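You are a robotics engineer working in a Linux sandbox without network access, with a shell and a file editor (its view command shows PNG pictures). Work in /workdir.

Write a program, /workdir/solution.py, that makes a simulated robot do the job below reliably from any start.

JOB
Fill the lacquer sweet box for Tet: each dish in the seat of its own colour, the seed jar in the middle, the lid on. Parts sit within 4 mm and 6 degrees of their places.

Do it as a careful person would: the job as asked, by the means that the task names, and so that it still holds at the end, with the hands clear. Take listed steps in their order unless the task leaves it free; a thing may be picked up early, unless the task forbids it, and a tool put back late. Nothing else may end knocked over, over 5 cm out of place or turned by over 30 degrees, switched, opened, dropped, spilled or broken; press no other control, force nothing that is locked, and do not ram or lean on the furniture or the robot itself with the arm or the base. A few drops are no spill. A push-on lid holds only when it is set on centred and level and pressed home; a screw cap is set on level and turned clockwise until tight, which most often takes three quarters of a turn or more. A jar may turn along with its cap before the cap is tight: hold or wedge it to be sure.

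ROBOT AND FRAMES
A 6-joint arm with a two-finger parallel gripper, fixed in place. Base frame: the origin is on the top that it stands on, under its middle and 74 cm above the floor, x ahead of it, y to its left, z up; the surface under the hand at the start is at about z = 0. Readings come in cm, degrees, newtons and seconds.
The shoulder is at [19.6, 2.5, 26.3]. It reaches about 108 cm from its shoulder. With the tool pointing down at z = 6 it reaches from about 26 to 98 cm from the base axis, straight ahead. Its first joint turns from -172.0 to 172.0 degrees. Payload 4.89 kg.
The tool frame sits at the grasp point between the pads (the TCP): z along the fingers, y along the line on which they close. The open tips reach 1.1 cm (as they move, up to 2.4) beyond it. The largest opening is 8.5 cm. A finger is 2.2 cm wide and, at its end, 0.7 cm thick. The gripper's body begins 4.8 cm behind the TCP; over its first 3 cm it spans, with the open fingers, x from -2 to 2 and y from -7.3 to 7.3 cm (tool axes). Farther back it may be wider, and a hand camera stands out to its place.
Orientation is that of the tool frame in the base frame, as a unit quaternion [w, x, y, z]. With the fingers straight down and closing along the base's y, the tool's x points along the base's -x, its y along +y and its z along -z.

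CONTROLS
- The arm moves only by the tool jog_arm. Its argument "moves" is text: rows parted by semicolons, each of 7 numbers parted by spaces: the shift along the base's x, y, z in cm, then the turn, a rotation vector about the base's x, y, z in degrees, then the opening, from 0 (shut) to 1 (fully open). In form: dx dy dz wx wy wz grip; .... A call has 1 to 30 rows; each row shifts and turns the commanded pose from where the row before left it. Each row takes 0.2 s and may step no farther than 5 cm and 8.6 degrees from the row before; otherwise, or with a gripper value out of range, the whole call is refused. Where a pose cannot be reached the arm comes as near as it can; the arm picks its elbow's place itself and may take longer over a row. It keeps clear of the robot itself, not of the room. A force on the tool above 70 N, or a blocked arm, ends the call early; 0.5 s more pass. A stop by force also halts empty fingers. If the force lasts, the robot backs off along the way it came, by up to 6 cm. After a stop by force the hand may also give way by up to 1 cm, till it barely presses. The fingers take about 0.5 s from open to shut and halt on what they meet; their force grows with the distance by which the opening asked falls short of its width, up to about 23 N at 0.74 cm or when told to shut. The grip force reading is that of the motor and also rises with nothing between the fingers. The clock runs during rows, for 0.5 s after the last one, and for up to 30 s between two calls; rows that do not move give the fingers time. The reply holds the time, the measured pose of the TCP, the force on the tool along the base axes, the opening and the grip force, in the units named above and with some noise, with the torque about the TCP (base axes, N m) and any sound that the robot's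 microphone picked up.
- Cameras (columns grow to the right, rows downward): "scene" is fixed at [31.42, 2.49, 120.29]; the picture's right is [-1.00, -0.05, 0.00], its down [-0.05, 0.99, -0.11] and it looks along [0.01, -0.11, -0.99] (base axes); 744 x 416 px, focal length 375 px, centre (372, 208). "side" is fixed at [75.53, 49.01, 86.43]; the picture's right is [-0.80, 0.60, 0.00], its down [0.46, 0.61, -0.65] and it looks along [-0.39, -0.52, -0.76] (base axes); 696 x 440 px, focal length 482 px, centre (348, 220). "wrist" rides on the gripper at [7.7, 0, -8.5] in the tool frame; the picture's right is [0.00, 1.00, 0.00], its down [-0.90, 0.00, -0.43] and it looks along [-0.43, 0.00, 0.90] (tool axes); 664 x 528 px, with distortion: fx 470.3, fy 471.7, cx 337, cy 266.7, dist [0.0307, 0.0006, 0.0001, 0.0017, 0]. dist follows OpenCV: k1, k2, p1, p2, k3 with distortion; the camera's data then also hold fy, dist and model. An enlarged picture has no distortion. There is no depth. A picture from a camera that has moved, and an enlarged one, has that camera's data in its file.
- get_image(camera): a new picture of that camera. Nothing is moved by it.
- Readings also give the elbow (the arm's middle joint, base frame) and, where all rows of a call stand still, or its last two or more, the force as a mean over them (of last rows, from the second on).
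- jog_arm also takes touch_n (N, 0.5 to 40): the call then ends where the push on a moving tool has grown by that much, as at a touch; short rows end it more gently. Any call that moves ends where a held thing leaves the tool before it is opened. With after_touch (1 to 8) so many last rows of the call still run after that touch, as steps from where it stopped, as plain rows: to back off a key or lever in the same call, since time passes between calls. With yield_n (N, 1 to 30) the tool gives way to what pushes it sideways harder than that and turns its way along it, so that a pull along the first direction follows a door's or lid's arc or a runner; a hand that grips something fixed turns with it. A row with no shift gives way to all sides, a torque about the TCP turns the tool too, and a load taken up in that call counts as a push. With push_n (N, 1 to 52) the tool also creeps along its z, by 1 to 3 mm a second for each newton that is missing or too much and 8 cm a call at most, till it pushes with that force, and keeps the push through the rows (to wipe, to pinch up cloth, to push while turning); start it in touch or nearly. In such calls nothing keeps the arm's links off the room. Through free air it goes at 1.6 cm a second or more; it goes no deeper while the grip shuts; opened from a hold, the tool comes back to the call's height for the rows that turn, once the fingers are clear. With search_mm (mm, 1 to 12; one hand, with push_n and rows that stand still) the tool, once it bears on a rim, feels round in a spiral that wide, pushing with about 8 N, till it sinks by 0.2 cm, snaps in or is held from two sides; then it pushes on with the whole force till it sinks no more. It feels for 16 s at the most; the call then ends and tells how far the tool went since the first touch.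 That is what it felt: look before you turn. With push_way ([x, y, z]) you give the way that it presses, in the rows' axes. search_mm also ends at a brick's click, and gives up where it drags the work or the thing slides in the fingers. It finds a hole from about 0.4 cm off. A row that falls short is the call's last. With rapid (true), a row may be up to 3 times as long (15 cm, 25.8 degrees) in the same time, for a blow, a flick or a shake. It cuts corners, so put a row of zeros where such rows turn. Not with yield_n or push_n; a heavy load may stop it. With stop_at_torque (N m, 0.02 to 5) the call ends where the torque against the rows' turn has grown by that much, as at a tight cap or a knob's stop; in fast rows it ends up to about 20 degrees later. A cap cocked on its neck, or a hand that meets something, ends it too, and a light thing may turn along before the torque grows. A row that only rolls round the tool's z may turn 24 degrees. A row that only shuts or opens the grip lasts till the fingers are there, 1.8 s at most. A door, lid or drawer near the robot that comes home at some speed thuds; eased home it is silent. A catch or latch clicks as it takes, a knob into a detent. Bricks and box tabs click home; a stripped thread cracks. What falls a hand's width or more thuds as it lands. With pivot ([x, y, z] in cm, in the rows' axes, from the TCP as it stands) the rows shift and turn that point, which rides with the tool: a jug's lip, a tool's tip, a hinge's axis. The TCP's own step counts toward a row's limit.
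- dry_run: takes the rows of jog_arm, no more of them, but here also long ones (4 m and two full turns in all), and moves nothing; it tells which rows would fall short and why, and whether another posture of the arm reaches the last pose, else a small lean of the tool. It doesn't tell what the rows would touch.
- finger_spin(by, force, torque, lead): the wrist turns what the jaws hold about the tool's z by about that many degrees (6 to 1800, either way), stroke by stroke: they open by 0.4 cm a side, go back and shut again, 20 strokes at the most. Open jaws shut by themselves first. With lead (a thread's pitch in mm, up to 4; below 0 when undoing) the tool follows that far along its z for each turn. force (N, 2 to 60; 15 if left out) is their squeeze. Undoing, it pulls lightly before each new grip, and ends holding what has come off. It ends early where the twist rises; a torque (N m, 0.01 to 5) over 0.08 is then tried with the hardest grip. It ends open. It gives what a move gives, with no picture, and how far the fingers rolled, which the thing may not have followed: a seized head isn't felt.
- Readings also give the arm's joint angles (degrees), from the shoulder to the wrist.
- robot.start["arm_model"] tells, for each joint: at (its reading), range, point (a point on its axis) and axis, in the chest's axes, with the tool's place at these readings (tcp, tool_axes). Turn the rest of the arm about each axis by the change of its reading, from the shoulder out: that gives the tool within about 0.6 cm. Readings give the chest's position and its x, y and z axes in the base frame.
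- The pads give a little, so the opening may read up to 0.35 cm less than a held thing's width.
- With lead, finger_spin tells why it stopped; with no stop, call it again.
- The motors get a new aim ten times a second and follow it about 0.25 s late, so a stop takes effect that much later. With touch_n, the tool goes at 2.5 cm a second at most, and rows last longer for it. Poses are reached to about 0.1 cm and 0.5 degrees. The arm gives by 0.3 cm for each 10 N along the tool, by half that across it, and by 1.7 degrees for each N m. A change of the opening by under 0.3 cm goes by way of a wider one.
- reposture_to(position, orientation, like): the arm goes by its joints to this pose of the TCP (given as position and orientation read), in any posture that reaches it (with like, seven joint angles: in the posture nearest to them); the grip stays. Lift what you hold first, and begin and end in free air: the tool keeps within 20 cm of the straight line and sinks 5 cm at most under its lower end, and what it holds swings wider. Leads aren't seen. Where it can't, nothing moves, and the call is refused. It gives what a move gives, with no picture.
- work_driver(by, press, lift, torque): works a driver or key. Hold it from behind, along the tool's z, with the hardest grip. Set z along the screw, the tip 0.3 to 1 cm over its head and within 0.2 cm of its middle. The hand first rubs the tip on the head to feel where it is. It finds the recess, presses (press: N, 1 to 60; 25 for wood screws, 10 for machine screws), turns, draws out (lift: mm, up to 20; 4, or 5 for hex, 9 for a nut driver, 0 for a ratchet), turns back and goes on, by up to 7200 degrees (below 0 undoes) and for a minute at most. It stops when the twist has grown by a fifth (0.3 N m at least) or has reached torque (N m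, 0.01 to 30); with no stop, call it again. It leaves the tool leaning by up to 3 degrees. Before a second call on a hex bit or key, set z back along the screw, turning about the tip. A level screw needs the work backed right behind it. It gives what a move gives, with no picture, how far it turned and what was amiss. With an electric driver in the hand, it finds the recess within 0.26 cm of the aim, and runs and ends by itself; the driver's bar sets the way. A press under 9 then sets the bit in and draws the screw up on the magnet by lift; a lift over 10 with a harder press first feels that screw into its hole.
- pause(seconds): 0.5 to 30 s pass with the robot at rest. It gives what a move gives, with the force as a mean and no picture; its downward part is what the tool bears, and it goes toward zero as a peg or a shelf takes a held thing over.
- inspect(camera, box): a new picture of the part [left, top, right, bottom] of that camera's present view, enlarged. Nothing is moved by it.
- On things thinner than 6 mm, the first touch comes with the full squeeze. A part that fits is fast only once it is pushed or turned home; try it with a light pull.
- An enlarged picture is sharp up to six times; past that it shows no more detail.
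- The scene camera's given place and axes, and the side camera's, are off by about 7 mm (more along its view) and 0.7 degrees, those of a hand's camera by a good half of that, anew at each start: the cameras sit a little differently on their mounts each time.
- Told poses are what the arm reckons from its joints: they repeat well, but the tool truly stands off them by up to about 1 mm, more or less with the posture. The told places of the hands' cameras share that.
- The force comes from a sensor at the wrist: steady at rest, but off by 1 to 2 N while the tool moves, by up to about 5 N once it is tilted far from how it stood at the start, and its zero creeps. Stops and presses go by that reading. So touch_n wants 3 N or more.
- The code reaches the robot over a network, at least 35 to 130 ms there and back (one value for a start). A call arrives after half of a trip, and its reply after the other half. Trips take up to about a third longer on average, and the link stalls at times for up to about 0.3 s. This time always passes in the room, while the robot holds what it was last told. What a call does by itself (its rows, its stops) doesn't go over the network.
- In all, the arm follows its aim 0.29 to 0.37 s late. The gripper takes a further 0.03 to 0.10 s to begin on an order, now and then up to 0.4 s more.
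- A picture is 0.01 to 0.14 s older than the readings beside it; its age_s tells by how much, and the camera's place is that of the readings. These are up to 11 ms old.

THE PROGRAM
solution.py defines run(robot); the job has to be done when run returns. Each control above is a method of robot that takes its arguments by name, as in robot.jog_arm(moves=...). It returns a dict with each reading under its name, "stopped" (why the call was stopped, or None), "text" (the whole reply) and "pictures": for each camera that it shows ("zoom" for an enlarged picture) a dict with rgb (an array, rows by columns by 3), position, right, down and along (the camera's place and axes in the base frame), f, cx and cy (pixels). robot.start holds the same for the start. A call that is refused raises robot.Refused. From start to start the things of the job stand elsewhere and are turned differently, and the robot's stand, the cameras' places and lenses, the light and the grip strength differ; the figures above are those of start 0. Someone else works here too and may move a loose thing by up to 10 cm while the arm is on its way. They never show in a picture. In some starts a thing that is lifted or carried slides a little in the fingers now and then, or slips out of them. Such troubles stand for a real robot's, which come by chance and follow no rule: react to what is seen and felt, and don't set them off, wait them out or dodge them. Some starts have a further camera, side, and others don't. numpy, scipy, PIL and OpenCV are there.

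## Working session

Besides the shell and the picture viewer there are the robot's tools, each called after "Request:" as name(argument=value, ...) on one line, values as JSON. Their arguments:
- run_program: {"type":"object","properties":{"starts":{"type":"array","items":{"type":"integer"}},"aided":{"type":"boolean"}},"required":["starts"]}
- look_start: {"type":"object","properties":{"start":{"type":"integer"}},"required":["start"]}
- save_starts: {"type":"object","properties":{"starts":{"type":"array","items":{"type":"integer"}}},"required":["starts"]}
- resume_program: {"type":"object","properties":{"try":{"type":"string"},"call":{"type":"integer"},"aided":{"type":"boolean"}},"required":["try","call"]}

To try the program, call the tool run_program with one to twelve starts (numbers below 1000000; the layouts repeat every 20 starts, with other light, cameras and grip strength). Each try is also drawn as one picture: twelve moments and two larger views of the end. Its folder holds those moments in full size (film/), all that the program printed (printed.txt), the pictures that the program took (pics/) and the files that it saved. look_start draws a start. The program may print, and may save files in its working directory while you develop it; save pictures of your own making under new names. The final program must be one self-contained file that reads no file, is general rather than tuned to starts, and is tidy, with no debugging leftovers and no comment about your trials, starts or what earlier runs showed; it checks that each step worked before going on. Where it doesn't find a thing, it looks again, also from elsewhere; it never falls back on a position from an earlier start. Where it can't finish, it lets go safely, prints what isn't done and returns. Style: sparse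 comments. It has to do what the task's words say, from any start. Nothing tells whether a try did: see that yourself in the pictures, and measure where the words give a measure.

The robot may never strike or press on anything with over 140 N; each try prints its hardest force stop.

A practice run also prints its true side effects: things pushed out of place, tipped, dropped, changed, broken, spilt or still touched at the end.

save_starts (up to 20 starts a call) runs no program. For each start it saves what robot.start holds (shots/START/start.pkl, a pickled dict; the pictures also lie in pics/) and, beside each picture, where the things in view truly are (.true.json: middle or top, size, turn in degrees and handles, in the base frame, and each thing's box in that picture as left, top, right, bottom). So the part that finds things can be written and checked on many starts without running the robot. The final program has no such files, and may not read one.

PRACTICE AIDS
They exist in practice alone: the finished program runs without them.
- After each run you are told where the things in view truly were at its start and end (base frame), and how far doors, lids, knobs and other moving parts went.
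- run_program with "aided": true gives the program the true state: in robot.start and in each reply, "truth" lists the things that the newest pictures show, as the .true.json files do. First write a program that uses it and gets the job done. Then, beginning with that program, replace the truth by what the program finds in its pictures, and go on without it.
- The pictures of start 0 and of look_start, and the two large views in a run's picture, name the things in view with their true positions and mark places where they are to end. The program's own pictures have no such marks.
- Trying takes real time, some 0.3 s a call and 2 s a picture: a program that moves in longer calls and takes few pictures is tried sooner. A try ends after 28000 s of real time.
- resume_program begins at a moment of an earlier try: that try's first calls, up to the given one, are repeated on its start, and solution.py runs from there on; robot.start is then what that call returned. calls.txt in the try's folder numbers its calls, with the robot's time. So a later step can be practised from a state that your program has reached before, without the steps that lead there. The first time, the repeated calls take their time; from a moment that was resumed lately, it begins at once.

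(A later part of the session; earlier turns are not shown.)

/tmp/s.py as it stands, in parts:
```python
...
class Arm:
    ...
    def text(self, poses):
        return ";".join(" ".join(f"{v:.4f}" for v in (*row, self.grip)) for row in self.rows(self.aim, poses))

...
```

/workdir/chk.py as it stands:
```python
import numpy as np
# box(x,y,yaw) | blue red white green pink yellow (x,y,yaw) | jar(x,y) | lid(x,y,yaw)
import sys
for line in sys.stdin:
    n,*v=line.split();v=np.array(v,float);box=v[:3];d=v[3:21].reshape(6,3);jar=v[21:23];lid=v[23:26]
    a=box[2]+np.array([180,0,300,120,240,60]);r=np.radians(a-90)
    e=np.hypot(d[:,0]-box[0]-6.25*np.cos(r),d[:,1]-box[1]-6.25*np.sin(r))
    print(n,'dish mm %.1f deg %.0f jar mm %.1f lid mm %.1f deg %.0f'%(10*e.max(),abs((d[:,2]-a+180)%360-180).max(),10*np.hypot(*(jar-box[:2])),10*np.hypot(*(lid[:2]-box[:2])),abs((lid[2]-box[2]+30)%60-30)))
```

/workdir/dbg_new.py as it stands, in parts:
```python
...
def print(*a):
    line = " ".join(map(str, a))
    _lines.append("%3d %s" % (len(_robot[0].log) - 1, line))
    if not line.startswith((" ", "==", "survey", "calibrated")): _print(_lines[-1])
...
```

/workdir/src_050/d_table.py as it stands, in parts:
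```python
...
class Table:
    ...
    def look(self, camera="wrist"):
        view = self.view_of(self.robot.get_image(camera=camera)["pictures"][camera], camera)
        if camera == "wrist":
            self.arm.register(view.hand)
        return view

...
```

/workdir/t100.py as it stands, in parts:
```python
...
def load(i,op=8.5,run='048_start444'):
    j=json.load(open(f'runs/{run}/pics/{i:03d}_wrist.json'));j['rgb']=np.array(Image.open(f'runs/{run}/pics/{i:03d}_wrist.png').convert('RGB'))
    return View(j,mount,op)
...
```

Request:
run_program(starts=[460,461,462,463,464,465,466,467,468,469])

```text
start 460: the program ran to its end; ended at 693 s after 368 calls; force stops 0; side effects: none; picture: runs/050_start460/film.png
truly, at the start (base frame, cm): lacquer sweet box middle [33.0, -8.0, 1.6], turned 90.0 degrees; blue sweet dish middle [56.5, -59.2, 1.8], turned -116.0 degrees; red sweet dish middle [48.7, -44.9, 1.8], turned -127.0 degrees; white sweet dish middle [52.7, -23.8, 1.8], turned -98.0 degrees; green sweet dish middle [19.8, -32.0, 2.6], turned -14.0 degrees; pink sweet dish middle [17.5, -50.0, 2.6], turned -2.0 degrees; yellow sweet dish middle [32.0, -30.8, 2.6], turned 108.0 degrees; seed jar middle [51.8, 11.6, 2.8], turned 96.0 degrees; lacquer lid middle [31.6, 26.6, 5.4], turned 89.0 degrees
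truly, at the end (base frame, cm): lacquer sweet box middle [33.0, -8.0, 1.6], turned 90.0 degrees; blue sweet dish middle [26.7, -8.0, 3.4], turned -90.0 degrees; red sweet dish middle [39.2, -7.9, 3.4], turned 90.0 degrees; white sweet dish middle [36.1, -13.5, 3.4], turned 30.0 degrees; green sweet dish middle [29.8, -2.6, 3.4], turned -150.0 degrees; pink sweet dish middle [30.0, -13.4, 3.4], turned -31.0 degrees; yellow sweet dish middle [36.0, -2.5, 3.4], turned 150.0 degrees; seed jar middle [32.9, -7.9, 4.4], turned -84.0 degrees; lacquer lid middle [32.9, -8.0, 6.2], turned -150.0 degrees; bamboo board middle [27.5, -40.8, 0.6], turned 85.0 degrees; bamboo board middle [30.4, 23.1, 0.6], turned 89.0 degrees
truly, parts that move: racket key slides from 0 (shut) to 2 (open) mm: -0 at the start, -0 to -0 on the way, -0 at the end
The box is filled and closed.

start 461: the program ran to its end; ended at 655 s after 342 calls; force stops 0; side effects: none; picture: runs/050_start461/film.png
truly, at the start (base frame, cm): lacquer sweet box middle [33.0, -8.0, 1.6], turned 90.0 degrees; blue sweet dish middle [51.5, -49.1, 1.8], turned 168.0 degrees; red sweet dish middle [52.2, -38.6, 1.8], turned 178.0 degrees; white sweet dish middle [55.0, -23.3, 1.8], turned 110.0 degrees; green sweet dish middle [21.2, -53.4, 2.6], turned -129.0 degrees; pink sweet dish middle [18.0, -39.8, 2.6], turned -163.0 degrees; yellow sweet dish middle [28.2, -33.0, 2.6], turned -92.0 degrees; seed jar middle [48.1, -1.0, 2.8], turned 8.0 degrees; lacquer lid middle [31.3, 27.0, 5.4], turned 83.0 degrees; bamboo board middle [27.4, -43.5, 0.6], turned 88.0 degrees
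truly, at the end (base frame, cm): lacquer sweet box middle [33.0, -8.0, 1.6], turned 90.0 degrees; blue sweet dish middle [26.7, -8.0, 3.4], turned -91.0 degrees; red sweet dish middle [39.2, -7.9, 3.4], turned 90.0 degrees; white sweet dish middle [36.2, -13.4, 3.4], turned 30.0 degrees; green sweet dish middle [29.9, -2.6, 3.4], turned -150.0 degrees; pink sweet dish middle [29.8, -13.4, 3.4], turned -30.0 degrees; yellow sweet dish middle [36.1, -2.6, 3.4], turned 150.0 degrees; seed jar middle [33.0, -8.0, 4.4], turned 68.0 degrees; lacquer lid middle [32.9, -8.0, 6.2], turned -150.0 degrees; bamboo board middle [29.7, 23.6, 0.6], turned 83.0 degrees; bamboo board middle [27.4, -43.5, 0.6], turned 88.0 degrees
truly, parts that move: racket key slides from 0 (shut) to 2 (open) mm: -0 at the start, -0 to -0 on the way, -0 at the end
The box is filled and closed.

start 462: the program ran to its end; ended at 879 s after 468 calls; force stops 0; side effects: none; picture: runs/050_start462/film.png
truly, at the start (base frame, cm): lacquer sweet box middle [35.4, -7.9, 1.6], turned 11.0 degrees; blue sweet dish middle [34.0, -50.9, 2.6], turned 94.0 degrees; red sweet dish middle [46.4, -35.9, 1.8], turned 82.0 degrees; white sweet dish middle [32.4, -29.9, 2.6], turned 94.0 degrees; green sweet dish middle [24.1, -53.0, 2.6], turned 152.0 degrees; pink sweet dish middle [24.7, -41.0, 2.6], turned 94.0 degrees; yellow sweet dish middle [18.5, -31.1, 2.6], turned 169.0 degrees; seed jar middle [47.7, 12.3, 2.8], turned -162.0 degrees; lacquer lid middle [27.2, 27.0, 5.4], turned 90.0 degrees
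truly, at the end (base frame, cm): lacquer sweet box middle [35.4, -7.9, 1.6], turned 11.0 degrees; blue sweet dish middle [34.2, -1.8, 3.4], turned -170.0 degrees; red sweet dish middle [36.6, -14.0, 3.4], turned 10.0 degrees; white sweet dish middle [30.7, -12.0, 3.4], turned -49.0 degrees; green sweet dish middle [40.2, -3.8, 3.4], turned 131.0 degrees; pink sweet dish middle [29.6, -5.9, 3.4], turned -109.0 degrees; yellow sweet dish middle [41.4, -9.9, 3.4], turned 71.0 degrees; seed jar middle [35.3, -7.9, 4.4], turned 57.0 degrees; lacquer lid middle [35.3, -7.8, 6.2], turned -109.0 degrees; bamboo board middle [26.0, 23.5, 0.6], turned 90.0 degrees; bamboo board middle [24.2, -41.0, 0.6], turned 94.0 degrees
truly, parts that move: racket key slides from 0 (shut) to 2 (open) mm: -0 at the start, -0 to -0 on the way, -0 at the end
the white dish is not where it was
the white dish does not go into its place
the box is not where it was
The box is filled and closed.

start 463: the program ran to its end; ended at 636 s after 340 calls; force stops 0; side effects: none; picture: runs/050_start463/film.png
truly, at the start (base frame, cm): lacquer sweet box middle [32.4, -47.2, 1.6], turned 89.0 degrees; blue sweet dish middle [50.5, -86.8, 1.8], turned -56.0 degrees; red sweet dish middle [37.0, -83.1, 2.6], turned -91.0 degrees; white sweet dish middle [37.2, -72.6, 2.6], turned 89.0 degrees; green sweet dish middle [25.9, -71.2, 2.6], turned -157.0 degrees; pink sweet dish middle [24.2, -91.0, 2.6], turned -74.0 degrees; yellow sweet dish middle [51.5, -60.3, 1.8], turned 39.0 degrees; seed jar middle [50.1, -48.1, 2.8], turned 11.0 degrees; lacquer lid middle [33.1, -17.8, 5.4], turned -1.0 degrees
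truly, at the end (base frame, cm): lacquer sweet box middle [32.4, -47.2, 1.6], turned 89.0 degrees; blue sweet dish middle [26.2, -47.2, 3.4], turned -91.0 degrees; red sweet dish middle [38.7, -47.4, 3.4], turned 89.0 degrees; white sweet dish middle [35.4, -52.8, 3.4], turned 29.0 degrees; green sweet dish middle [29.4, -41.8, 3.4], turned -152.0 degrees; pink sweet dish middle [29.2, -52.6, 3.4], turned -31.0 degrees; yellow sweet dish middle [35.7, -41.8, 3.4], turned 149.0 degrees; seed jar middle [32.5, -47.3, 4.4], turned 11.0 degrees; lacquer lid middle [32.5, -47.2, 6.2], turned -151.0 degrees; bamboo board middle [29.2, -15.0, 0.6], turned 93.0 degrees; bamboo board middle [28.0, -82.9, 0.6], turned 89.0 degrees
truly, parts that move: racket key slides from 0 (shut) to 2 (open) mm: -0 at the start, -0 to -0 on the way, -0 at the end
the yellow dish slipped from the fingers
The box is filled and closed.

start 464: the program ran to its end; ended at 813 s after 420 calls; force stops 0; side effects: none; picture: runs/050_start464/film.png
truly, at the start (base frame, cm): lacquer sweet box middle [33.0, -8.0, 1.6], turned 90.0 degrees; blue sweet dish middle [50.4, -32.3, 1.8], turned -5.0 degrees; red sweet dish middle [49.3, -42.5, 1.8], turned 102.0 degrees; white sweet dish middle [21.7, -30.0, 2.6], turned -6.0 degrees; green sweet dish middle [23.2, -51.3, 2.6], turned 122.0 degrees; pink sweet dish middle [34.0, -39.4, 2.6], turned -171.0 degrees; yellow sweet dish middle [31.2, -29.1, 2.6], turned -92.0 degrees; seed jar middle [18.5, 19.5, 3.6], turned 138.0 degrees; lacquer lid middle [39.3, 27.6, 5.4], turned -10.0 degrees
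truly, at the end (base frame, cm): lacquer sweet box middle [33.0, -8.0, 1.6], turned 90.0 degrees; blue sweet dish middle [26.7, -8.1, 3.4], turned -90.0 degrees; red sweet dish middle [39.2, -7.9, 3.4], turned 90.0 degrees; white sweet dish middle [36.2, -13.4, 3.4], turned 30.0 degrees; green sweet dish middle [29.9, -2.6, 3.4], turned -150.0 degrees; pink sweet dish middle [29.9, -13.4, 3.4], turned -30.0 degrees; yellow sweet dish middle [36.0, -2.6, 3.4], turned 150.0 degrees; seed jar middle [32.9, -8.1, 4.4], turned 107.0 degrees; lacquer lid middle [32.9, -7.9, 6.2], turned 150.0 degrees; bamboo board middle [30.3, -39.6, 0.6], turned 88.0 degrees; bamboo board middle [27.3, 25.0, 0.6], turned 78.0 degrees
truly, parts that move: racket key slides from 0 (shut) to 2 (open) mm: -0 at the start, -0 to -0 on the way, -0 at the end
the red dish is not where it was
The box is filled and closed.

start 465: the program ran to its end; ended at 789 s after 391 calls; force stops 0; side effects: none; picture: runs/050_start465/film.png
truly, at the start (base frame, cm): lacquer sweet box middle [44.8, 1.9, 1.6], turned -165.0 degrees; blue sweet dish middle [44.0, -35.4, 2.3], turned -55.0 degrees; red sweet dish middle [55.9, -23.1, 1.8], turned 100.0 degrees; white sweet dish middle [17.9, -26.2, 2.6], turned 136.0 degrees; green sweet dish middle [29.0, -45.1, 2.6], turned -167.0 degrees; pink sweet dish middle [28.9, -32.4, 2.6], turned 105.0 degrees; yellow sweet dish middle [35.8, -21.5, 2.6], turned 132.0 degrees; seed jar middle [51.2, 23.3, 2.8], turned 117.0 degrees; lacquer lid middle [32.2, 37.0, 5.4], turned 90.0 degrees
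truly, at the end (base frame, cm): lacquer sweet box middle [44.8, 1.9, 1.6], turned -165.0 degrees; blue sweet dish middle [46.3, -4.1, 3.4], turned 14.0 degrees; red sweet dish middle [43.2, 7.9, 3.4], turned -165.0 degrees; white sweet dish middle [49.2, 6.3, 3.4], turned 135.0 degrees; green sweet dish middle [40.3, -2.5, 3.4], turned -45.0 degrees; pink sweet dish middle [50.9, 0.3, 3.4], turned 75.0 degrees; yellow sweet dish middle [38.8, 3.5, 3.4], turned -106.0 degrees; seed jar middle [44.9, 1.9, 4.4], turned 72.0 degrees; lacquer lid middle [44.8, 1.8, 6.2], turned -46.0 degrees; bamboo board middle [31.0, 33.5, 0.6], turned 90.0 degrees; bamboo board middle [28.4, -32.5, 0.6], turned 105.0 degrees
truly, parts that move: racket key slides from 0 (shut) to 2 (open) mm: -0 at the start, -0 to -0 on the way, -0 at the end
the white dish slipped from the fingers
the white dish is not where it was
The box is filled and closed.

start 466: the program ran to its end; ended at 612 s after 327 calls; force stops 0; side effects: none; picture: runs/050_start466/film.png
truly, at the start (base frame, cm): lacquer sweet box middle [32.2, -19.8, 1.6], turned 95.0 degrees; blue sweet dish middle [34.0, -63.8, 2.6], turned 4.0 degrees; red sweet dish middle [37.1, -51.7, 2.6], turned -82.0 degrees; white sweet dish middle [17.9, -47.5, 2.6], turned 95.0 degrees; green sweet dish middle [19.2, -61.1, 2.6], turned 166.0 degrees; pink sweet dish middle [28.7, -53.0, 2.6], turned 98.0 degrees; yellow sweet dish middle [51.1, -48.4, 1.8], turned -36.0 degrees; seed jar middle [52.9, -4.0, 2.8], turned 128.0 degrees; lacquer lid middle [34.1, 19.7, 5.4], turned 104.0 degrees; bamboo board middle [28.2, -53.0, 0.6], turned 98.0 degrees
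truly, at the end (base frame, cm): lacquer sweet box middle [32.2, -19.8, 1.6], turned 95.0 degrees; blue sweet dish middle [25.9, -20.3, 3.4], turned -84.0 degrees; red sweet dish middle [38.5, -19.3, 3.4], turned 95.0 degrees; white sweet dish middle [35.8, -24.9, 3.4], turned 35.0 degrees; green sweet dish middle [28.6, -14.7, 3.4], turned -145.0 degrees; pink sweet dish middle [29.5, -25.5, 3.4], turned -25.0 degrees; yellow sweet dish middle [34.8, -14.2, 3.4], turned 155.0 degrees; seed jar middle [32.1, -19.8, 4.4], turned -17.0 degrees; lacquer lid middle [32.1, -19.9, 6.2], turned -145.0 degrees; bamboo board middle [28.2, -53.0, 0.6], turned 98.0 degrees; bamboo board middle [28.1, 16.4, 0.6], turned 88.0 degrees
truly, parts that move: racket key slides from 0 (shut) to 2 (open) mm: -0 at the start, -0 to -0 on the way, -0 at the end
The box is filled and closed.

start 467: the program ran to its end; ended at 974 s after 504 calls; force stops 0; side effects: none; picture: runs/050_start467/film.png
truly, at the start (base frame, cm): lacquer sweet box middle [32.4, -8.8, 1.6], turned 87.0 degrees; blue sweet dish middle [51.6, -40.0, 1.8], turned -22.0 degrees; red sweet dish middle [47.8, -52.3, 2.1], turned -13.0 degrees; white sweet dish middle [43.7, -27.2, 2.6], turned 14.0 degrees; green sweet dish middle [27.8, -52.3, 2.6], turned -147.0 degrees; pink sweet dish middle [31.5, -39.5, 2.6], turned 90.0 degrees; yellow sweet dish middle [21.6, -31.6, 2.6], turned -161.0 degrees; seed jar middle [59.6, 3.1, 2.8], turned 110.0 degrees; lacquer lid middle [29.3, 27.0, 5.4], turned 86.0 degrees; bamboo board middle [31.0, -39.5, 0.6], turned 90.0 degrees; racket charging dock middle [7.0, -64.0, 30.1], turned -180.0 degrees
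truly, at the end (base frame, cm): lacquer sweet box middle [32.4, -8.8, 1.6], turned 87.0 degrees; blue sweet dish middle [26.2, -8.6, 3.4], turned -92.0 degrees; red sweet dish middle [38.7, -9.0, 3.4], turned 88.0 degrees; white sweet dish middle [35.4, -14.4, 3.4], turned 28.0 degrees; green sweet dish middle [29.6, -3.3, 3.4], turned -152.0 degrees; pink sweet dish middle [29.1, -14.2, 3.4], turned -33.0 degrees; yellow sweet dish middle [35.7, -3.4, 3.4], turned 148.0 degrees; seed jar middle [32.5, -8.8, 4.4], turned -73.0 degrees; lacquer lid middle [32.4, -8.7, 6.2], turned -153.0 degrees; bamboo board middle [31.0, -39.5, 0.6], turned 90.0 degrees; bamboo board middle [27.8, 23.6, 0.6], turned 86.0 degrees
truly, parts that move: racket key slides from 0 (shut) to 2 (open) mm: -0 at the start, -0 to -0 on the way, -0 at the end
the green dish is not where it was
the white dish is not where it was
the white dish is not where it was
the jar is not where it was
the jar is not where it was
the jar is not where it was
the jar is not where it was
the jar is not where it was
the jar is not where it was
The box is filled and closed.

start 468: the program ran to its end; ended at 606 s after 334 calls; force stops 0; side effects: none; picture: runs/050_start468/film.png
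truly, at the start (base frame, cm): lacquer sweet box middle [41.4, -7.5, 1.6], turned -170.0 degrees; blue sweet dish middle [50.4, -50.8, 1.8], turned -38.0 degrees; red sweet dish middle [36.1, -31.5, 2.6], turned 4.0 degrees; white sweet dish middle [52.4, -36.3, 1.8], turned 117.0 degrees; green sweet dish middle [26.5, -50.5, 2.6], turned -99.0 degrees; pink sweet dish middle [28.1, -40.1, 2.6], turned 81.0 degrees; yellow sweet dish middle [19.4, -32.7, 2.6], turned -109.0 degrees; seed jar middle [47.1, 12.6, 2.8], turned 148.0 degrees; lacquer lid middle [29.4, 27.1, 5.4], turned 86.0 degrees
truly, at the end (base frame, cm): lacquer sweet box middle [41.4, -7.5, 1.6], turned -170.0 degrees; blue sweet dish middle [42.5, -13.7, 3.4], turned 10.0 degrees; red sweet dish middle [40.3, -1.4, 3.4], turned -170.0 degrees; white sweet dish middle [46.2, -3.5, 3.4], turned 130.0 degrees; green sweet dish middle [36.6, -11.6, 3.4], turned -50.0 degrees; pink sweet dish middle [47.3, -9.7, 3.4], turned 70.0 degrees; yellow sweet dish middle [35.6, -5.3, 3.4], turned -110.0 degrees; seed jar middle [41.4, -7.5, 4.4], turned 97.0 degrees; lacquer lid middle [41.3, -7.5, 6.2], turned -50.0 degrees; bamboo board middle [28.9, 25.2, 0.6], turned 91.0 degrees; bamboo board middle [27.6, -40.1, 0.6], turned 81.0 degrees
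truly, parts that move: racket key slides from 0 (shut) to 2 (open) mm: -0 at the start, -0 to -0 on the way, -0 at the end
the white dish is not where it was
The box is filled and closed.

start 469: the program ran to its end; ended at 647 s after 340 calls; force stops 0; side effects: none; picture: runs/050_start469/film.png
truly, at the start (base frame, cm): lacquer sweet box middle [28.3, 17.3, 1.6], turned 134.0 degrees; blue sweet dish middle [60.2, -4.9, 2.6], turned 152.0 degrees; red sweet dish middle [63.8, 5.6, 1.8], turned 129.0 degrees; white sweet dish middle [55.6, 19.3, 1.8], turned -104.0 degrees; green sweet dish middle [79.6, -2.6, 1.8], turned -17.0 degrees; pink sweet dish middle [52.5, -17.8, 2.6], turned 54.0 degrees; yellow sweet dish middle [39.4, -9.4, 2.6], turned -79.0 degrees; seed jar middle [38.9, 44.3, 2.8], turned 7.0 degrees; lacquer lid middle [3.7, 41.9, 5.4], turned 135.0 degrees; bamboo board middle [49.0, -6.1, 0.6], turned 138.0 degrees
truly, at the end (base frame, cm): lacquer sweet box middle [28.3, 17.3, 1.6], turned 134.0 degrees; blue sweet dish middle [23.8, 12.8, 3.4], turned -46.0 degrees; red sweet dish middle [32.8, 21.6, 3.4], turned 134.0 degrees; white sweet dish middle [34.3, 15.6, 3.4], turned 74.0 degrees; green sweet dish middle [22.3, 19.0, 3.4], turned -105.0 degrees; pink sweet dish middle [29.9, 11.2, 3.4], turned 14.0 degrees; yellow sweet dish middle [26.6, 23.3, 3.4], turned -166.0 degrees; seed jar middle [28.2, 17.2, 4.4], turned -129.0 degrees; lacquer lid middle [28.2, 17.3, 6.2], turned -106.0 degrees; bamboo board middle [49.0, -6.1, 0.6], turned 138.0 degrees; bamboo board middle [5.3, 38.5, 0.6], turned 135.0 degrees
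truly, parts that move: racket key slides from 0 (shut) to 2 (open) mm: -0 at the start, -0 to -0 on the way, -0 at the end
the green dish is not where it was
The box is filled and closed.
```

```bash
cd /workdir && python3 chk.py <<'E'
460 33.0 -8.0 90 26.7 -8.0 -90 39.2 -7.9 90 36.1 -13.5 30 29.8 -2.6 -150 30.0 -13.4 -31 36.0 -2.5 150 32.9 -7.9 32.9 -8.0 -150
461 33.0 -8.0 90 26.7 -8.0 -91 39.2 -7.9 90 36.2 -13.4 30 29.9 -2.6 -150 29.8 -13.4 -30 36.1 -2.6 150 33.0 -8.0 32.9 -8.0 -150
462 35.4 -7.9 11 34.2 -1.8 -170 36.6 -14.0 10 30.7 -12.0 -49 40.2 -3.8 131 29.6 -5.9 -109 41.4 -9.9 71 35.3 -7.9 35.3 -7.8 -109
463 32.4 -47.2 89 26.2 -47.2 -91 38.7 -47.4 89 35.4 -52.8 29 29.4 -41.8 -152 29.2 -52.6 -31 35.7 -41.8 149 32.5 -47.3 32.5 -47.2 -151
464 33.0 -8.0 90 26.7 -8.1 -90 39.2 -7.9 90 36.2 -13.4 30 29.9 -2.6 -150 29.9 -13.4 -30 36.0 -2.6 150 32.9 -8.1 32.9 -7.9 150
465 44.8 1.9 -165 46.3 -4.1 14 43.2 7.9 -165 49.2 6.3 135 40.3 -2.5 -45 50.9 0.3 75 38.8 3.5 -106 44.9 1.9 44.8 1.8 -46
466 32.2 -19.8 95 25.9 -20.3 -84 38.5 -19.3 95 35.8 -24.9 35 28.6 -14.7 -145 29.5 -25.5 -25 34.8 -14.2 155 32.1 -19.8 32.1 -19.9 -145
467 32.4 -8.8 87 26.2 -8.6 -92 38.7 -9.0 88 35.4 -14.4 28 29.6 -3.3 -152 29.1 -14.2 -33 35.7 -3.4 148 32.5 -8.8 32.4 -8.7 -153
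468 41.4 -7.5 -170 42.5 -13.7 10 40.3 -1.4 -170 46.2 -3.5 130 36.6 -11.6 -50 47.3 -9.7 70 35.6 -5.3 -110 41.4 -7.5 41.3 -7.5 -50
469 28.3 17.3 134 23.8 12.8 -46 32.8 21.6 134 34.3 15.6 74 22.3 19.0 -105 29.9 11.2 14 26.6 23.3 -166 28.2 17.2 28.2 17.3 -106
E
awk 'NR>=330' runs/050_start467/calls.txt | tr '\n' ';' | sed 's/ s / /g; s/jog_arm/j/g; s/get_image/I/g' | cut -c1-3000; echo; ls runs/050_start467/pics | grep png | tail -75 | tr '\n' ' '
```

```text
460 dish mm 1.5 deg 1 jar mm 1.4 lid mm 1.0 deg 0
461 dish mm 1.1 deg 1 jar mm 0.0 lid mm 1.0 deg 0
462 dish mm 1.1 deg 1 jar mm 1.0 lid mm 1.4 deg 0
463 dish mm 1.4 deg 1 jar mm 1.4 lid mm 1.0 deg 0
464 dish mm 1.3 deg 0 jar mm 1.4 lid mm 1.4 deg 0
465 dish mm 1.2 deg 1 jar mm 1.0 lid mm 1.0 deg 1
466 dish mm 0.9 deg 1 jar mm 1.0 lid mm 1.4 deg 0
467 dish mm 1.9 deg 1 jar mm 1.0 lid mm 1.0 deg 0
468 dish mm 1.0 deg 0 jar mm 0.0 lid mm 1.0 deg 0
469 dish mm 2.0 deg 1 jar mm 1.4 lid mm 1.0 deg 0
330 627.3 j;331 628.7 j;332 631.5 j;333 633.3 j;334 634.5 j;335 634.6 I;336 641.4 j;337 641.5 I;338 643.0 j;339 647.2 j;340 647.4 I;341 647.9 dry_run;342 651.3 j;343 654.5 j;344 654.6 I;345 656.3 j;346 660.3 j;347 662.5 j;348 663.7 j;349 668.3 j;350 668.4 I;351 670.2 j;352 670.3 I;353 671.8 j;354 676.0 j;355 676.1 I;356 676.7 dry_run;357 680.1 j;358 683.3 j;359 683.4 I;360 685.0 j;361 689.0 j;362 691.2 j;363 692.4 j;364 697.0 j;365 697.1 I;366 698.9 j;367 699.0 I;368 700.5 j;369 704.7 j;370 704.9 I;371 705.4 dry_run;372 708.8 j;373 712.0 j;374 712.1 I;375 713.7 j;376 717.7 j;377 719.9 j;378 721.1 j;379 725.7 j;380 725.8 I;381 727.5 j;382 727.7 I;383 729.2 j;384 733.4 j;385 733.5 I;386 734.1 dry_run;387 737.5 j;388 740.7 j;389 740.8 I;390 742.3 j;391 746.3 j;392 748.5 j;393 749.7 j;394 754.3 j;395 754.5 I;396 756.2 j;397 756.3 I;398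 757.8 j;399 762.0 j;400 762.2 I;401 762.7 dry_run;402 766.1 j;403 769.3 j;404 769.5 I;405 771.0 j;406 775.0 j;407 777.2 j;408 778.4 j;409 783.2 j;410 783.4 I;411 785.1 j;412 785.2 I;413 786.7 j;414 790.9 j;415 791.0 I;416 791.6 dry_run;417 795.0 j;418 798.2 j;419 798.4 I;420 799.9 j;421 803.9 j;422 806.1 j;423 807.3 j;424 811.9 j;425 812.0 I;426 813.8 j;427 813.9 I;428 815.4 j;429 819.6 j;430 819.7 I;431 820.4 dry_run;432 823.2 j;433 826.4 j;434 826.5 I;435 828.7 j;436 831.5 j;437 833.4 j;438 835.1 j;439 835.3 I;440 838.1 j;441 839.7 j;442 839.8 I;443 842.3 j;444 846.7 j;445 851.1 j;446 851.2 I;447 852.5 j;448 855.5 j;449 855.6 I;450 857.0 j;451 860.9 j;452 862.5 j;453 864.9 j;454 866.3 j;455 869.1 j;456 870.9 j;457 872.1 j;458 872.2 I;459 875.3 j;460 880.5 j;461 885.1 j;462 885.2 I;463 887.5 j;464 887.6 I;465 889.0 j;466 891.2 j;467 891.4 I;468 893.8 j;469 893.9 I;470 896.4 j;471 896.5 I;472 902.0 j;473 902.1 I;474 902.7 dry_run;475 907.5 j;476 912.3 j;477 912.4 I;478 914.0 j;479 918.0 j;480 922.0 j;481 922.1 I;482 926.4 j;483 929.4 j;484 929.5 I;485 932.1 j;486 932.3 I;487 935.3 j;488 936.9 j;489 937.0 I;490 939.7 j;491 945.1 j;492 950.5 j;493 950.6 I;494 951.9 j;495 955.9 j;496 956.0 I;497 957.3 j;498 961.2 j;499 962.9 j;500 964.4 j;501 966.8 j;502 968.6 j;503 968.8 I;504 974.3 j;

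265_wrist.png 270_wrist.png 274_wrist.png 276_wrist.png 281_wrist.png 283_wrist.png 286_wrist.png 295_wrist.png 299_wrist.png 305_wrist.png 308_wrist.png 310_wrist.png 314_wrist.png 317_wrist.png 320_wrist.png 323_wrist.png 326_wrist.png 336_wrist.png 339_wrist.png 343_wrist.png 345_wrist.png 348_wrist.png 352_wrist.png 355_wrist.png 359_wrist.png 363_wrist.png 367_wrist.png 372_wrist.png 381_wrist.png 383_wrist.png 386_wrist.png 391_wrist.png 397_wrist.png 399_wrist.png 402_wrist.png 406_wrist.png 413_wrist.png 415_wrist.png 418_wrist.png 422_wrist.png 429_wrist.png 431_wrist.png 434_wrist.png 438_wrist.png 444_wrist.png 446_wrist.png 449_wrist.png 454_wrist.png 460_wrist.png 462_wrist.png 465_wrist.png 469_wrist.png 476_wrist.png 478_wrist.png 481_wrist.png 485_wrist.png 490_wrist.png 493_wrist.png 498_wrist.png 501_wrist.png 510_wrist.png 514_wrist.png 516_wrist.png 519_wrist.png 521_wrist.png 524_wrist.png 526_wrist.png 530_wrist.png 534_wrist.png 537_wrist.png 539_wrist.png 542_wrist.png 547_wrist.png 550_wrist.png 557_wrist.png 
```

View /workdir/runs/050_start467/film.png

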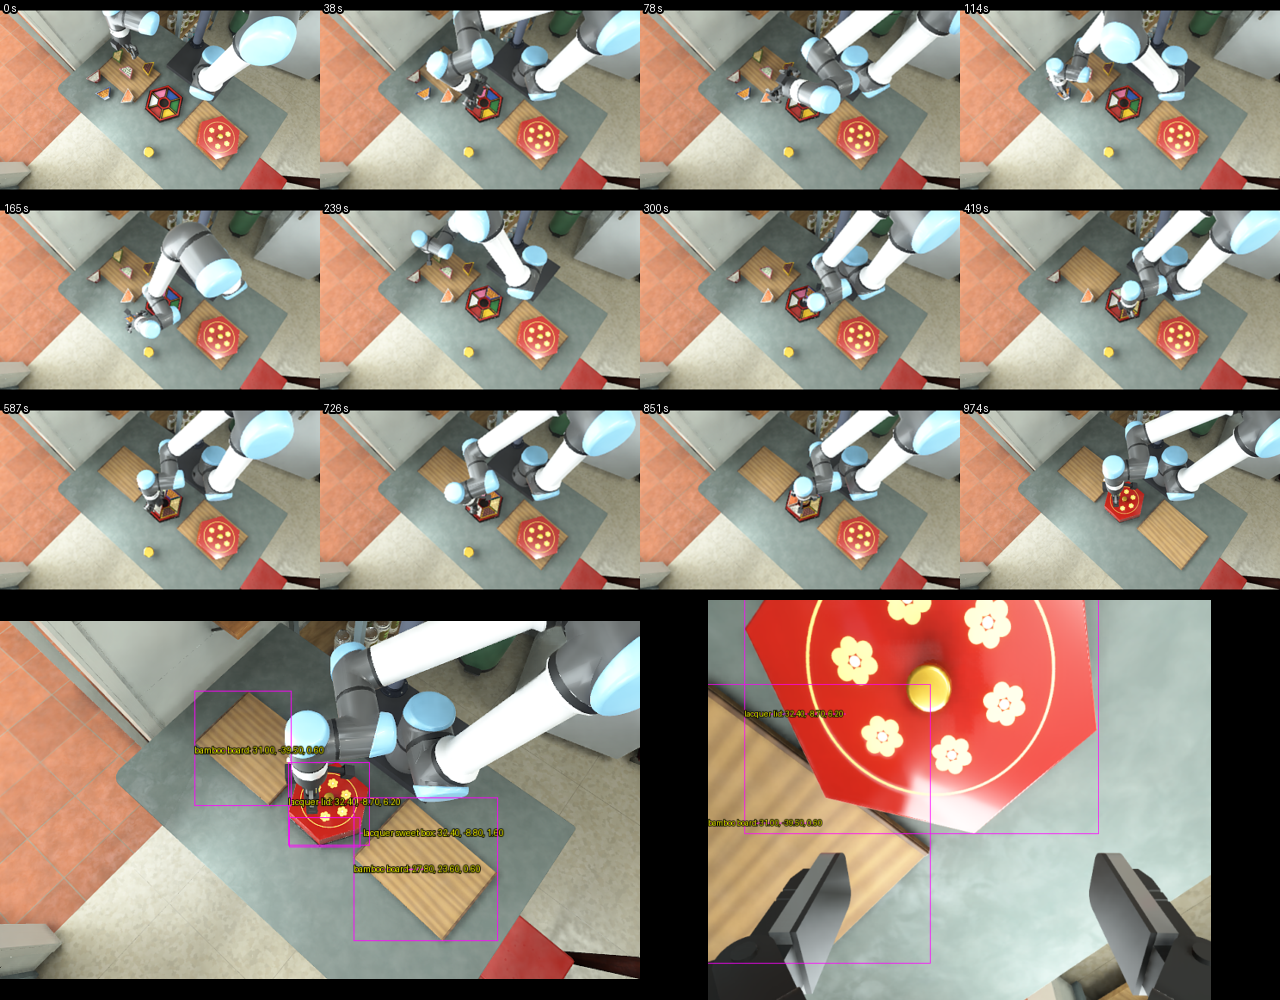

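```bash
cd /workdir && python3 - <<'E'
from PIL import Image, ImageDraw
import json
ids=[381,383,386,391,399,402,406,422,438,454,469,481,485,490,493,498]
W,H=443,352
im=Image.new('RGB',(4*W,4*H))
for k,i in enumerate(ids):
    f=f'runs/050_start467/pics/{i:03d}_wrist.png'
    p=Image.open(f).convert('RGB').resize((W,H))
    j=json.load(open(f[:-3]+'json'));print(i,j['position'],j['right'],j['along'])
    ImageDraw.Draw(p).text((4,4),str(i),fill=(0,255,255))
    im.paste(p,((k%4)*W,(k//4)*H))
im.save('m467.png')
E
grep -n "def measure" -A62 src/d_table.py; grep -n "def revisit" -A32 src/d_table.py; grep -n "^def settle" -A16 src/b_vision.py
```

```text
381 [38.45, -18.34, 17.94] [-0.9995, 0.0309, -0.0028] [0.0202, 0.5803, -0.8142]
383 [36.01, -4.21, 28.92] [0.7433, 0.6335, -0.2147] [-0.0538, -0.2635, -0.9632]
386 [42.3, -4.64, 26.44] [-0.407, 0.9134, -0.0014] [0.6487, 0.2879, -0.7044]
391 [49.04, 2.1, 18.99] [-0.0034, 0.9991, 0.0416] [0.629, 0.0344, -0.7767]
399 [36.08, -4.14, 28.94] [0.7448, 0.6293, -0.2218] [-0.0621, -0.2656, -0.962]
402 [40.78, -5.11, 25.89] [-0.4118, 0.9113, -0.0012] [0.6779, 0.3055, -0.6686]
406 [48.87, 2.0, 19.03] [-0.0041, 0.9989, 0.0457] [0.6349, 0.038, -0.7716]
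422 [48.87, 2.04, 19.09] [-0.0016, 0.9992, 0.0397] [0.6275, 0.0319, -0.778]
438 [48.97, 1.94, 19.06] [-0.0078, 0.9989, 0.0471] [0.623, 0.0418, -0.7811]
454 [48.93, 2.01, 19.01] [-0.0054, 0.9992, 0.0392] [0.6298, 0.0338, -0.776]
469 [48.94, 2.08, 19.01] [0.0012, 0.9992, 0.0406] [0.6249, 0.031, -0.78]
481 [40.8, -5.24, 25.79] [-0.4166, 0.9091, 0.007] [0.6818, 0.3174, -0.6591]
485 [51.4, -1.68, 19.66] [-0.4991, 0.8665, -0.0029] [0.5023, 0.2867, -0.8158]
490 [51.61, -1.66, 15.45] [-0.4989, 0.8667, 0.0075] [0.5032, 0.2966, -0.8117]
493 [51.66, -1.63, 13.2] [-0.5025, 0.8645, -0.0022] [0.5016, 0.2894, -0.8152]
498 [40.65, -4.6, 19.69] [0.4696, -0.8829, 0.0003] [-0.5128, -0.273, -0.8139]
195:    def measure_box(self, box):
196-        """Look at the box from all round, which also shows how the camera sits on the hand."""
197-        arm = self.arm
198-        above = lifted(box[:2, 3], max(arm.pose[2, 3], 22))
199-        self.travel(arm.within(tool_pose(above, arm.bearing(above) + np.clip(arm.roll(arm.pose), -140, 140)), 33))
200-        for _ in range(3):
201-            views, poses = [], []
202-            for roll, back, z in ((0, 0, 22), (-130, -9, 20), (-90, 7, 15), (90, 7, 15), (130, -9, 20)):
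203-                view = self.look_at(box[:3, 3] + 2 * UP, arm.bearing(box[:3, 3]) + roll, back, z)
204-                found = self.spot_box(view, box[:2, 3], 13)
205-                if found:
206-                    box = turned_like(found.pose, box, BOX.period)
207-                    views.append(view)
208-                    poses.append(box)
209-                elif not views:
210-                    return False
211-            box, mount, error = calibrate(views, poses)
212-            print("calibrated", len(views), pose_step(box), pose_step(mount), round(error, 2))  #dbg
213-            for view in views:
214-                view.camera = view.given @ mount
215-            seats, margin = seat_colours(views, box)
216-            print("   seats", seats, "%.2f" % margin)  #dbg
217-            if len(views) > 3 and error < 1.0 and margin > 0.1:
218-                self.mount, self.box, self.seats = mount, box, seats
219-                self.box_home = arm.within(box, 27)
220-                return True
221-        return False
222-
223-    def fit_box(self, view, guess, spread, twist):
224-        bodies = [placed(planes, thing.pose if thing.seat is None else guess @ thing.seat)
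225-                  for thing in self.things for planes in thing.shape.body]
226-        return fit([view], BOX, guess, (spread, spread, 0, 0, 0, twist), bodies)
227-
228-    def set_box(self, box):
229-        self.box = box
230-        for thing in self.things:
231-            if thing.seat is not None:
232-                thing.pose = box @ thing.seat
233-
234-    def follow_box(self, view):
235-        """Measure the box anew, or look for it near by; what sits in it goes with it."""
236-        found, wider = self.fit_box(view, self.box, 0.25, 0.625), self.fit_box(view, self.box, 0.3, 2)
237-        if wider.support > max(found.support + 0.1, 0.35) and wider.seen > 0.09:
238-            found = wider
239-        print("      box %.2f %.2f" % (found.support, found.seen), pose_step(inverse(self.box) @ found.pose)[[0, 1, 5]])  #dbg
240-        filled = []
241-        if found.seen < 0.09:
242-            tops = [(dish, apply(dish.pose, DISH_HEIGHT * UP)[None]) for dish in self.seated(DISH)]
243-            filled = [seat_is_filled(view, dish.pose) for dish, top in tops if view.sees(top, self.bodies(dish))[0]]
244-            print("      filled", filled)  #dbg
245-        if len(filled) > 2 and sum(filled) >= max(3, len(filled) - (found.support > 0.2)):
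246-            return True
247-        if found.support > 0.2 and found.seen > 0.05 and all(filled):
248-            trust = min(1.0, 16 * found.support * found.seen)
249-            self.set_box(self.box @ step_pose(trust * pose_step(inverse(self.box) @ found.pose)))
250-            return True
251-        centre = self.box[:2, 3]
252-        guesses = [guess for _, guess in search(view, BOX, centre, 13, 0, 0.15, 4)]
253-        if self.seated(DISH):
254-            guesses += [guess @ inverse(dish_seat(0)) for _, guess in search(view, DISH, centre, 19, FLOOR, 0.5, 4)]
255-        guesses = [at_height(turned_like(guess, self.box, BOX.period), self.box[2, 3]) for guess in guesses]
256-        best = max((self.fit_box(view, guess, 0.5, 1.25) for guess in guesses), default=found,
257-                   key=lambda other: other.support * (other.seen > 0.06))
418:    def revisit(self, thing):
419-        """Look closely at a thing, which may have been moved. Returns the views of it; none if it is gone."""
420-        if thing.paint is not None and (thing.fallen or tumbled(thing.pose)) and (views := self.trace_fall(thing)):
421-            return views
422-        point = thing.pose[:3, 3] + 3 * UP
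423-        astray = self.astray(thing.pose)
424-        for swing, back, z in () if astray else ((0, 9, 15.5), (30, 12, 19), (-30, 14, 22)):
425-            known = list(self.things)
426-            view = self.look_at(point, angle_of(point - self.box[:3, 3]) + swing, back, z + thing.shape.top)
427-            seen = self.observe(view, thing.shape, point[:2], 16)
428-            fresh = [other for other in seen if other not in known]
429-            if fresh and thing not in seen:
430-                heir = min(fresh, key=lambda other: apart(other.pose, thing.pose))
431-                self.things.remove(heir)
432-                self.note(thing, heir.pose)
433-                thing.tint = thing.tint / 2 + heir.tint
434-            if fresh or thing in seen:
435-                return [view]
436-        views = self.hunt(thing) if astray or thing.fallen else None
437-        if not views:
438-            self.things.remove(thing)
439-        return views
440-
441-    def take_stock(self, shape):
442-        """Look round again if parts are missing, or for the stale one if there are too many."""
443-        while len(self.all(shape)) < NEEDED[shape] and self.surveys < 4:
444-            self.survey()
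445-            print("survey", [(t.shape.name, t.pose[:3, 3].round(1).tolist()) for t in self.things])  #dbg
446-        loose = [thing for thing in self.all(shape) if thing.seat is None]
447-        if loose and loose[-1] is not self.newest:
448-            self.newest = loose[-1]
449-            for thing in sorted(loose[:-1], key=lambda other: apart(other.pose, loose[-1].pose))[:3] + loose[-1:]:
450-                if len(self.all(shape)) > NEEDED[shape]:
```

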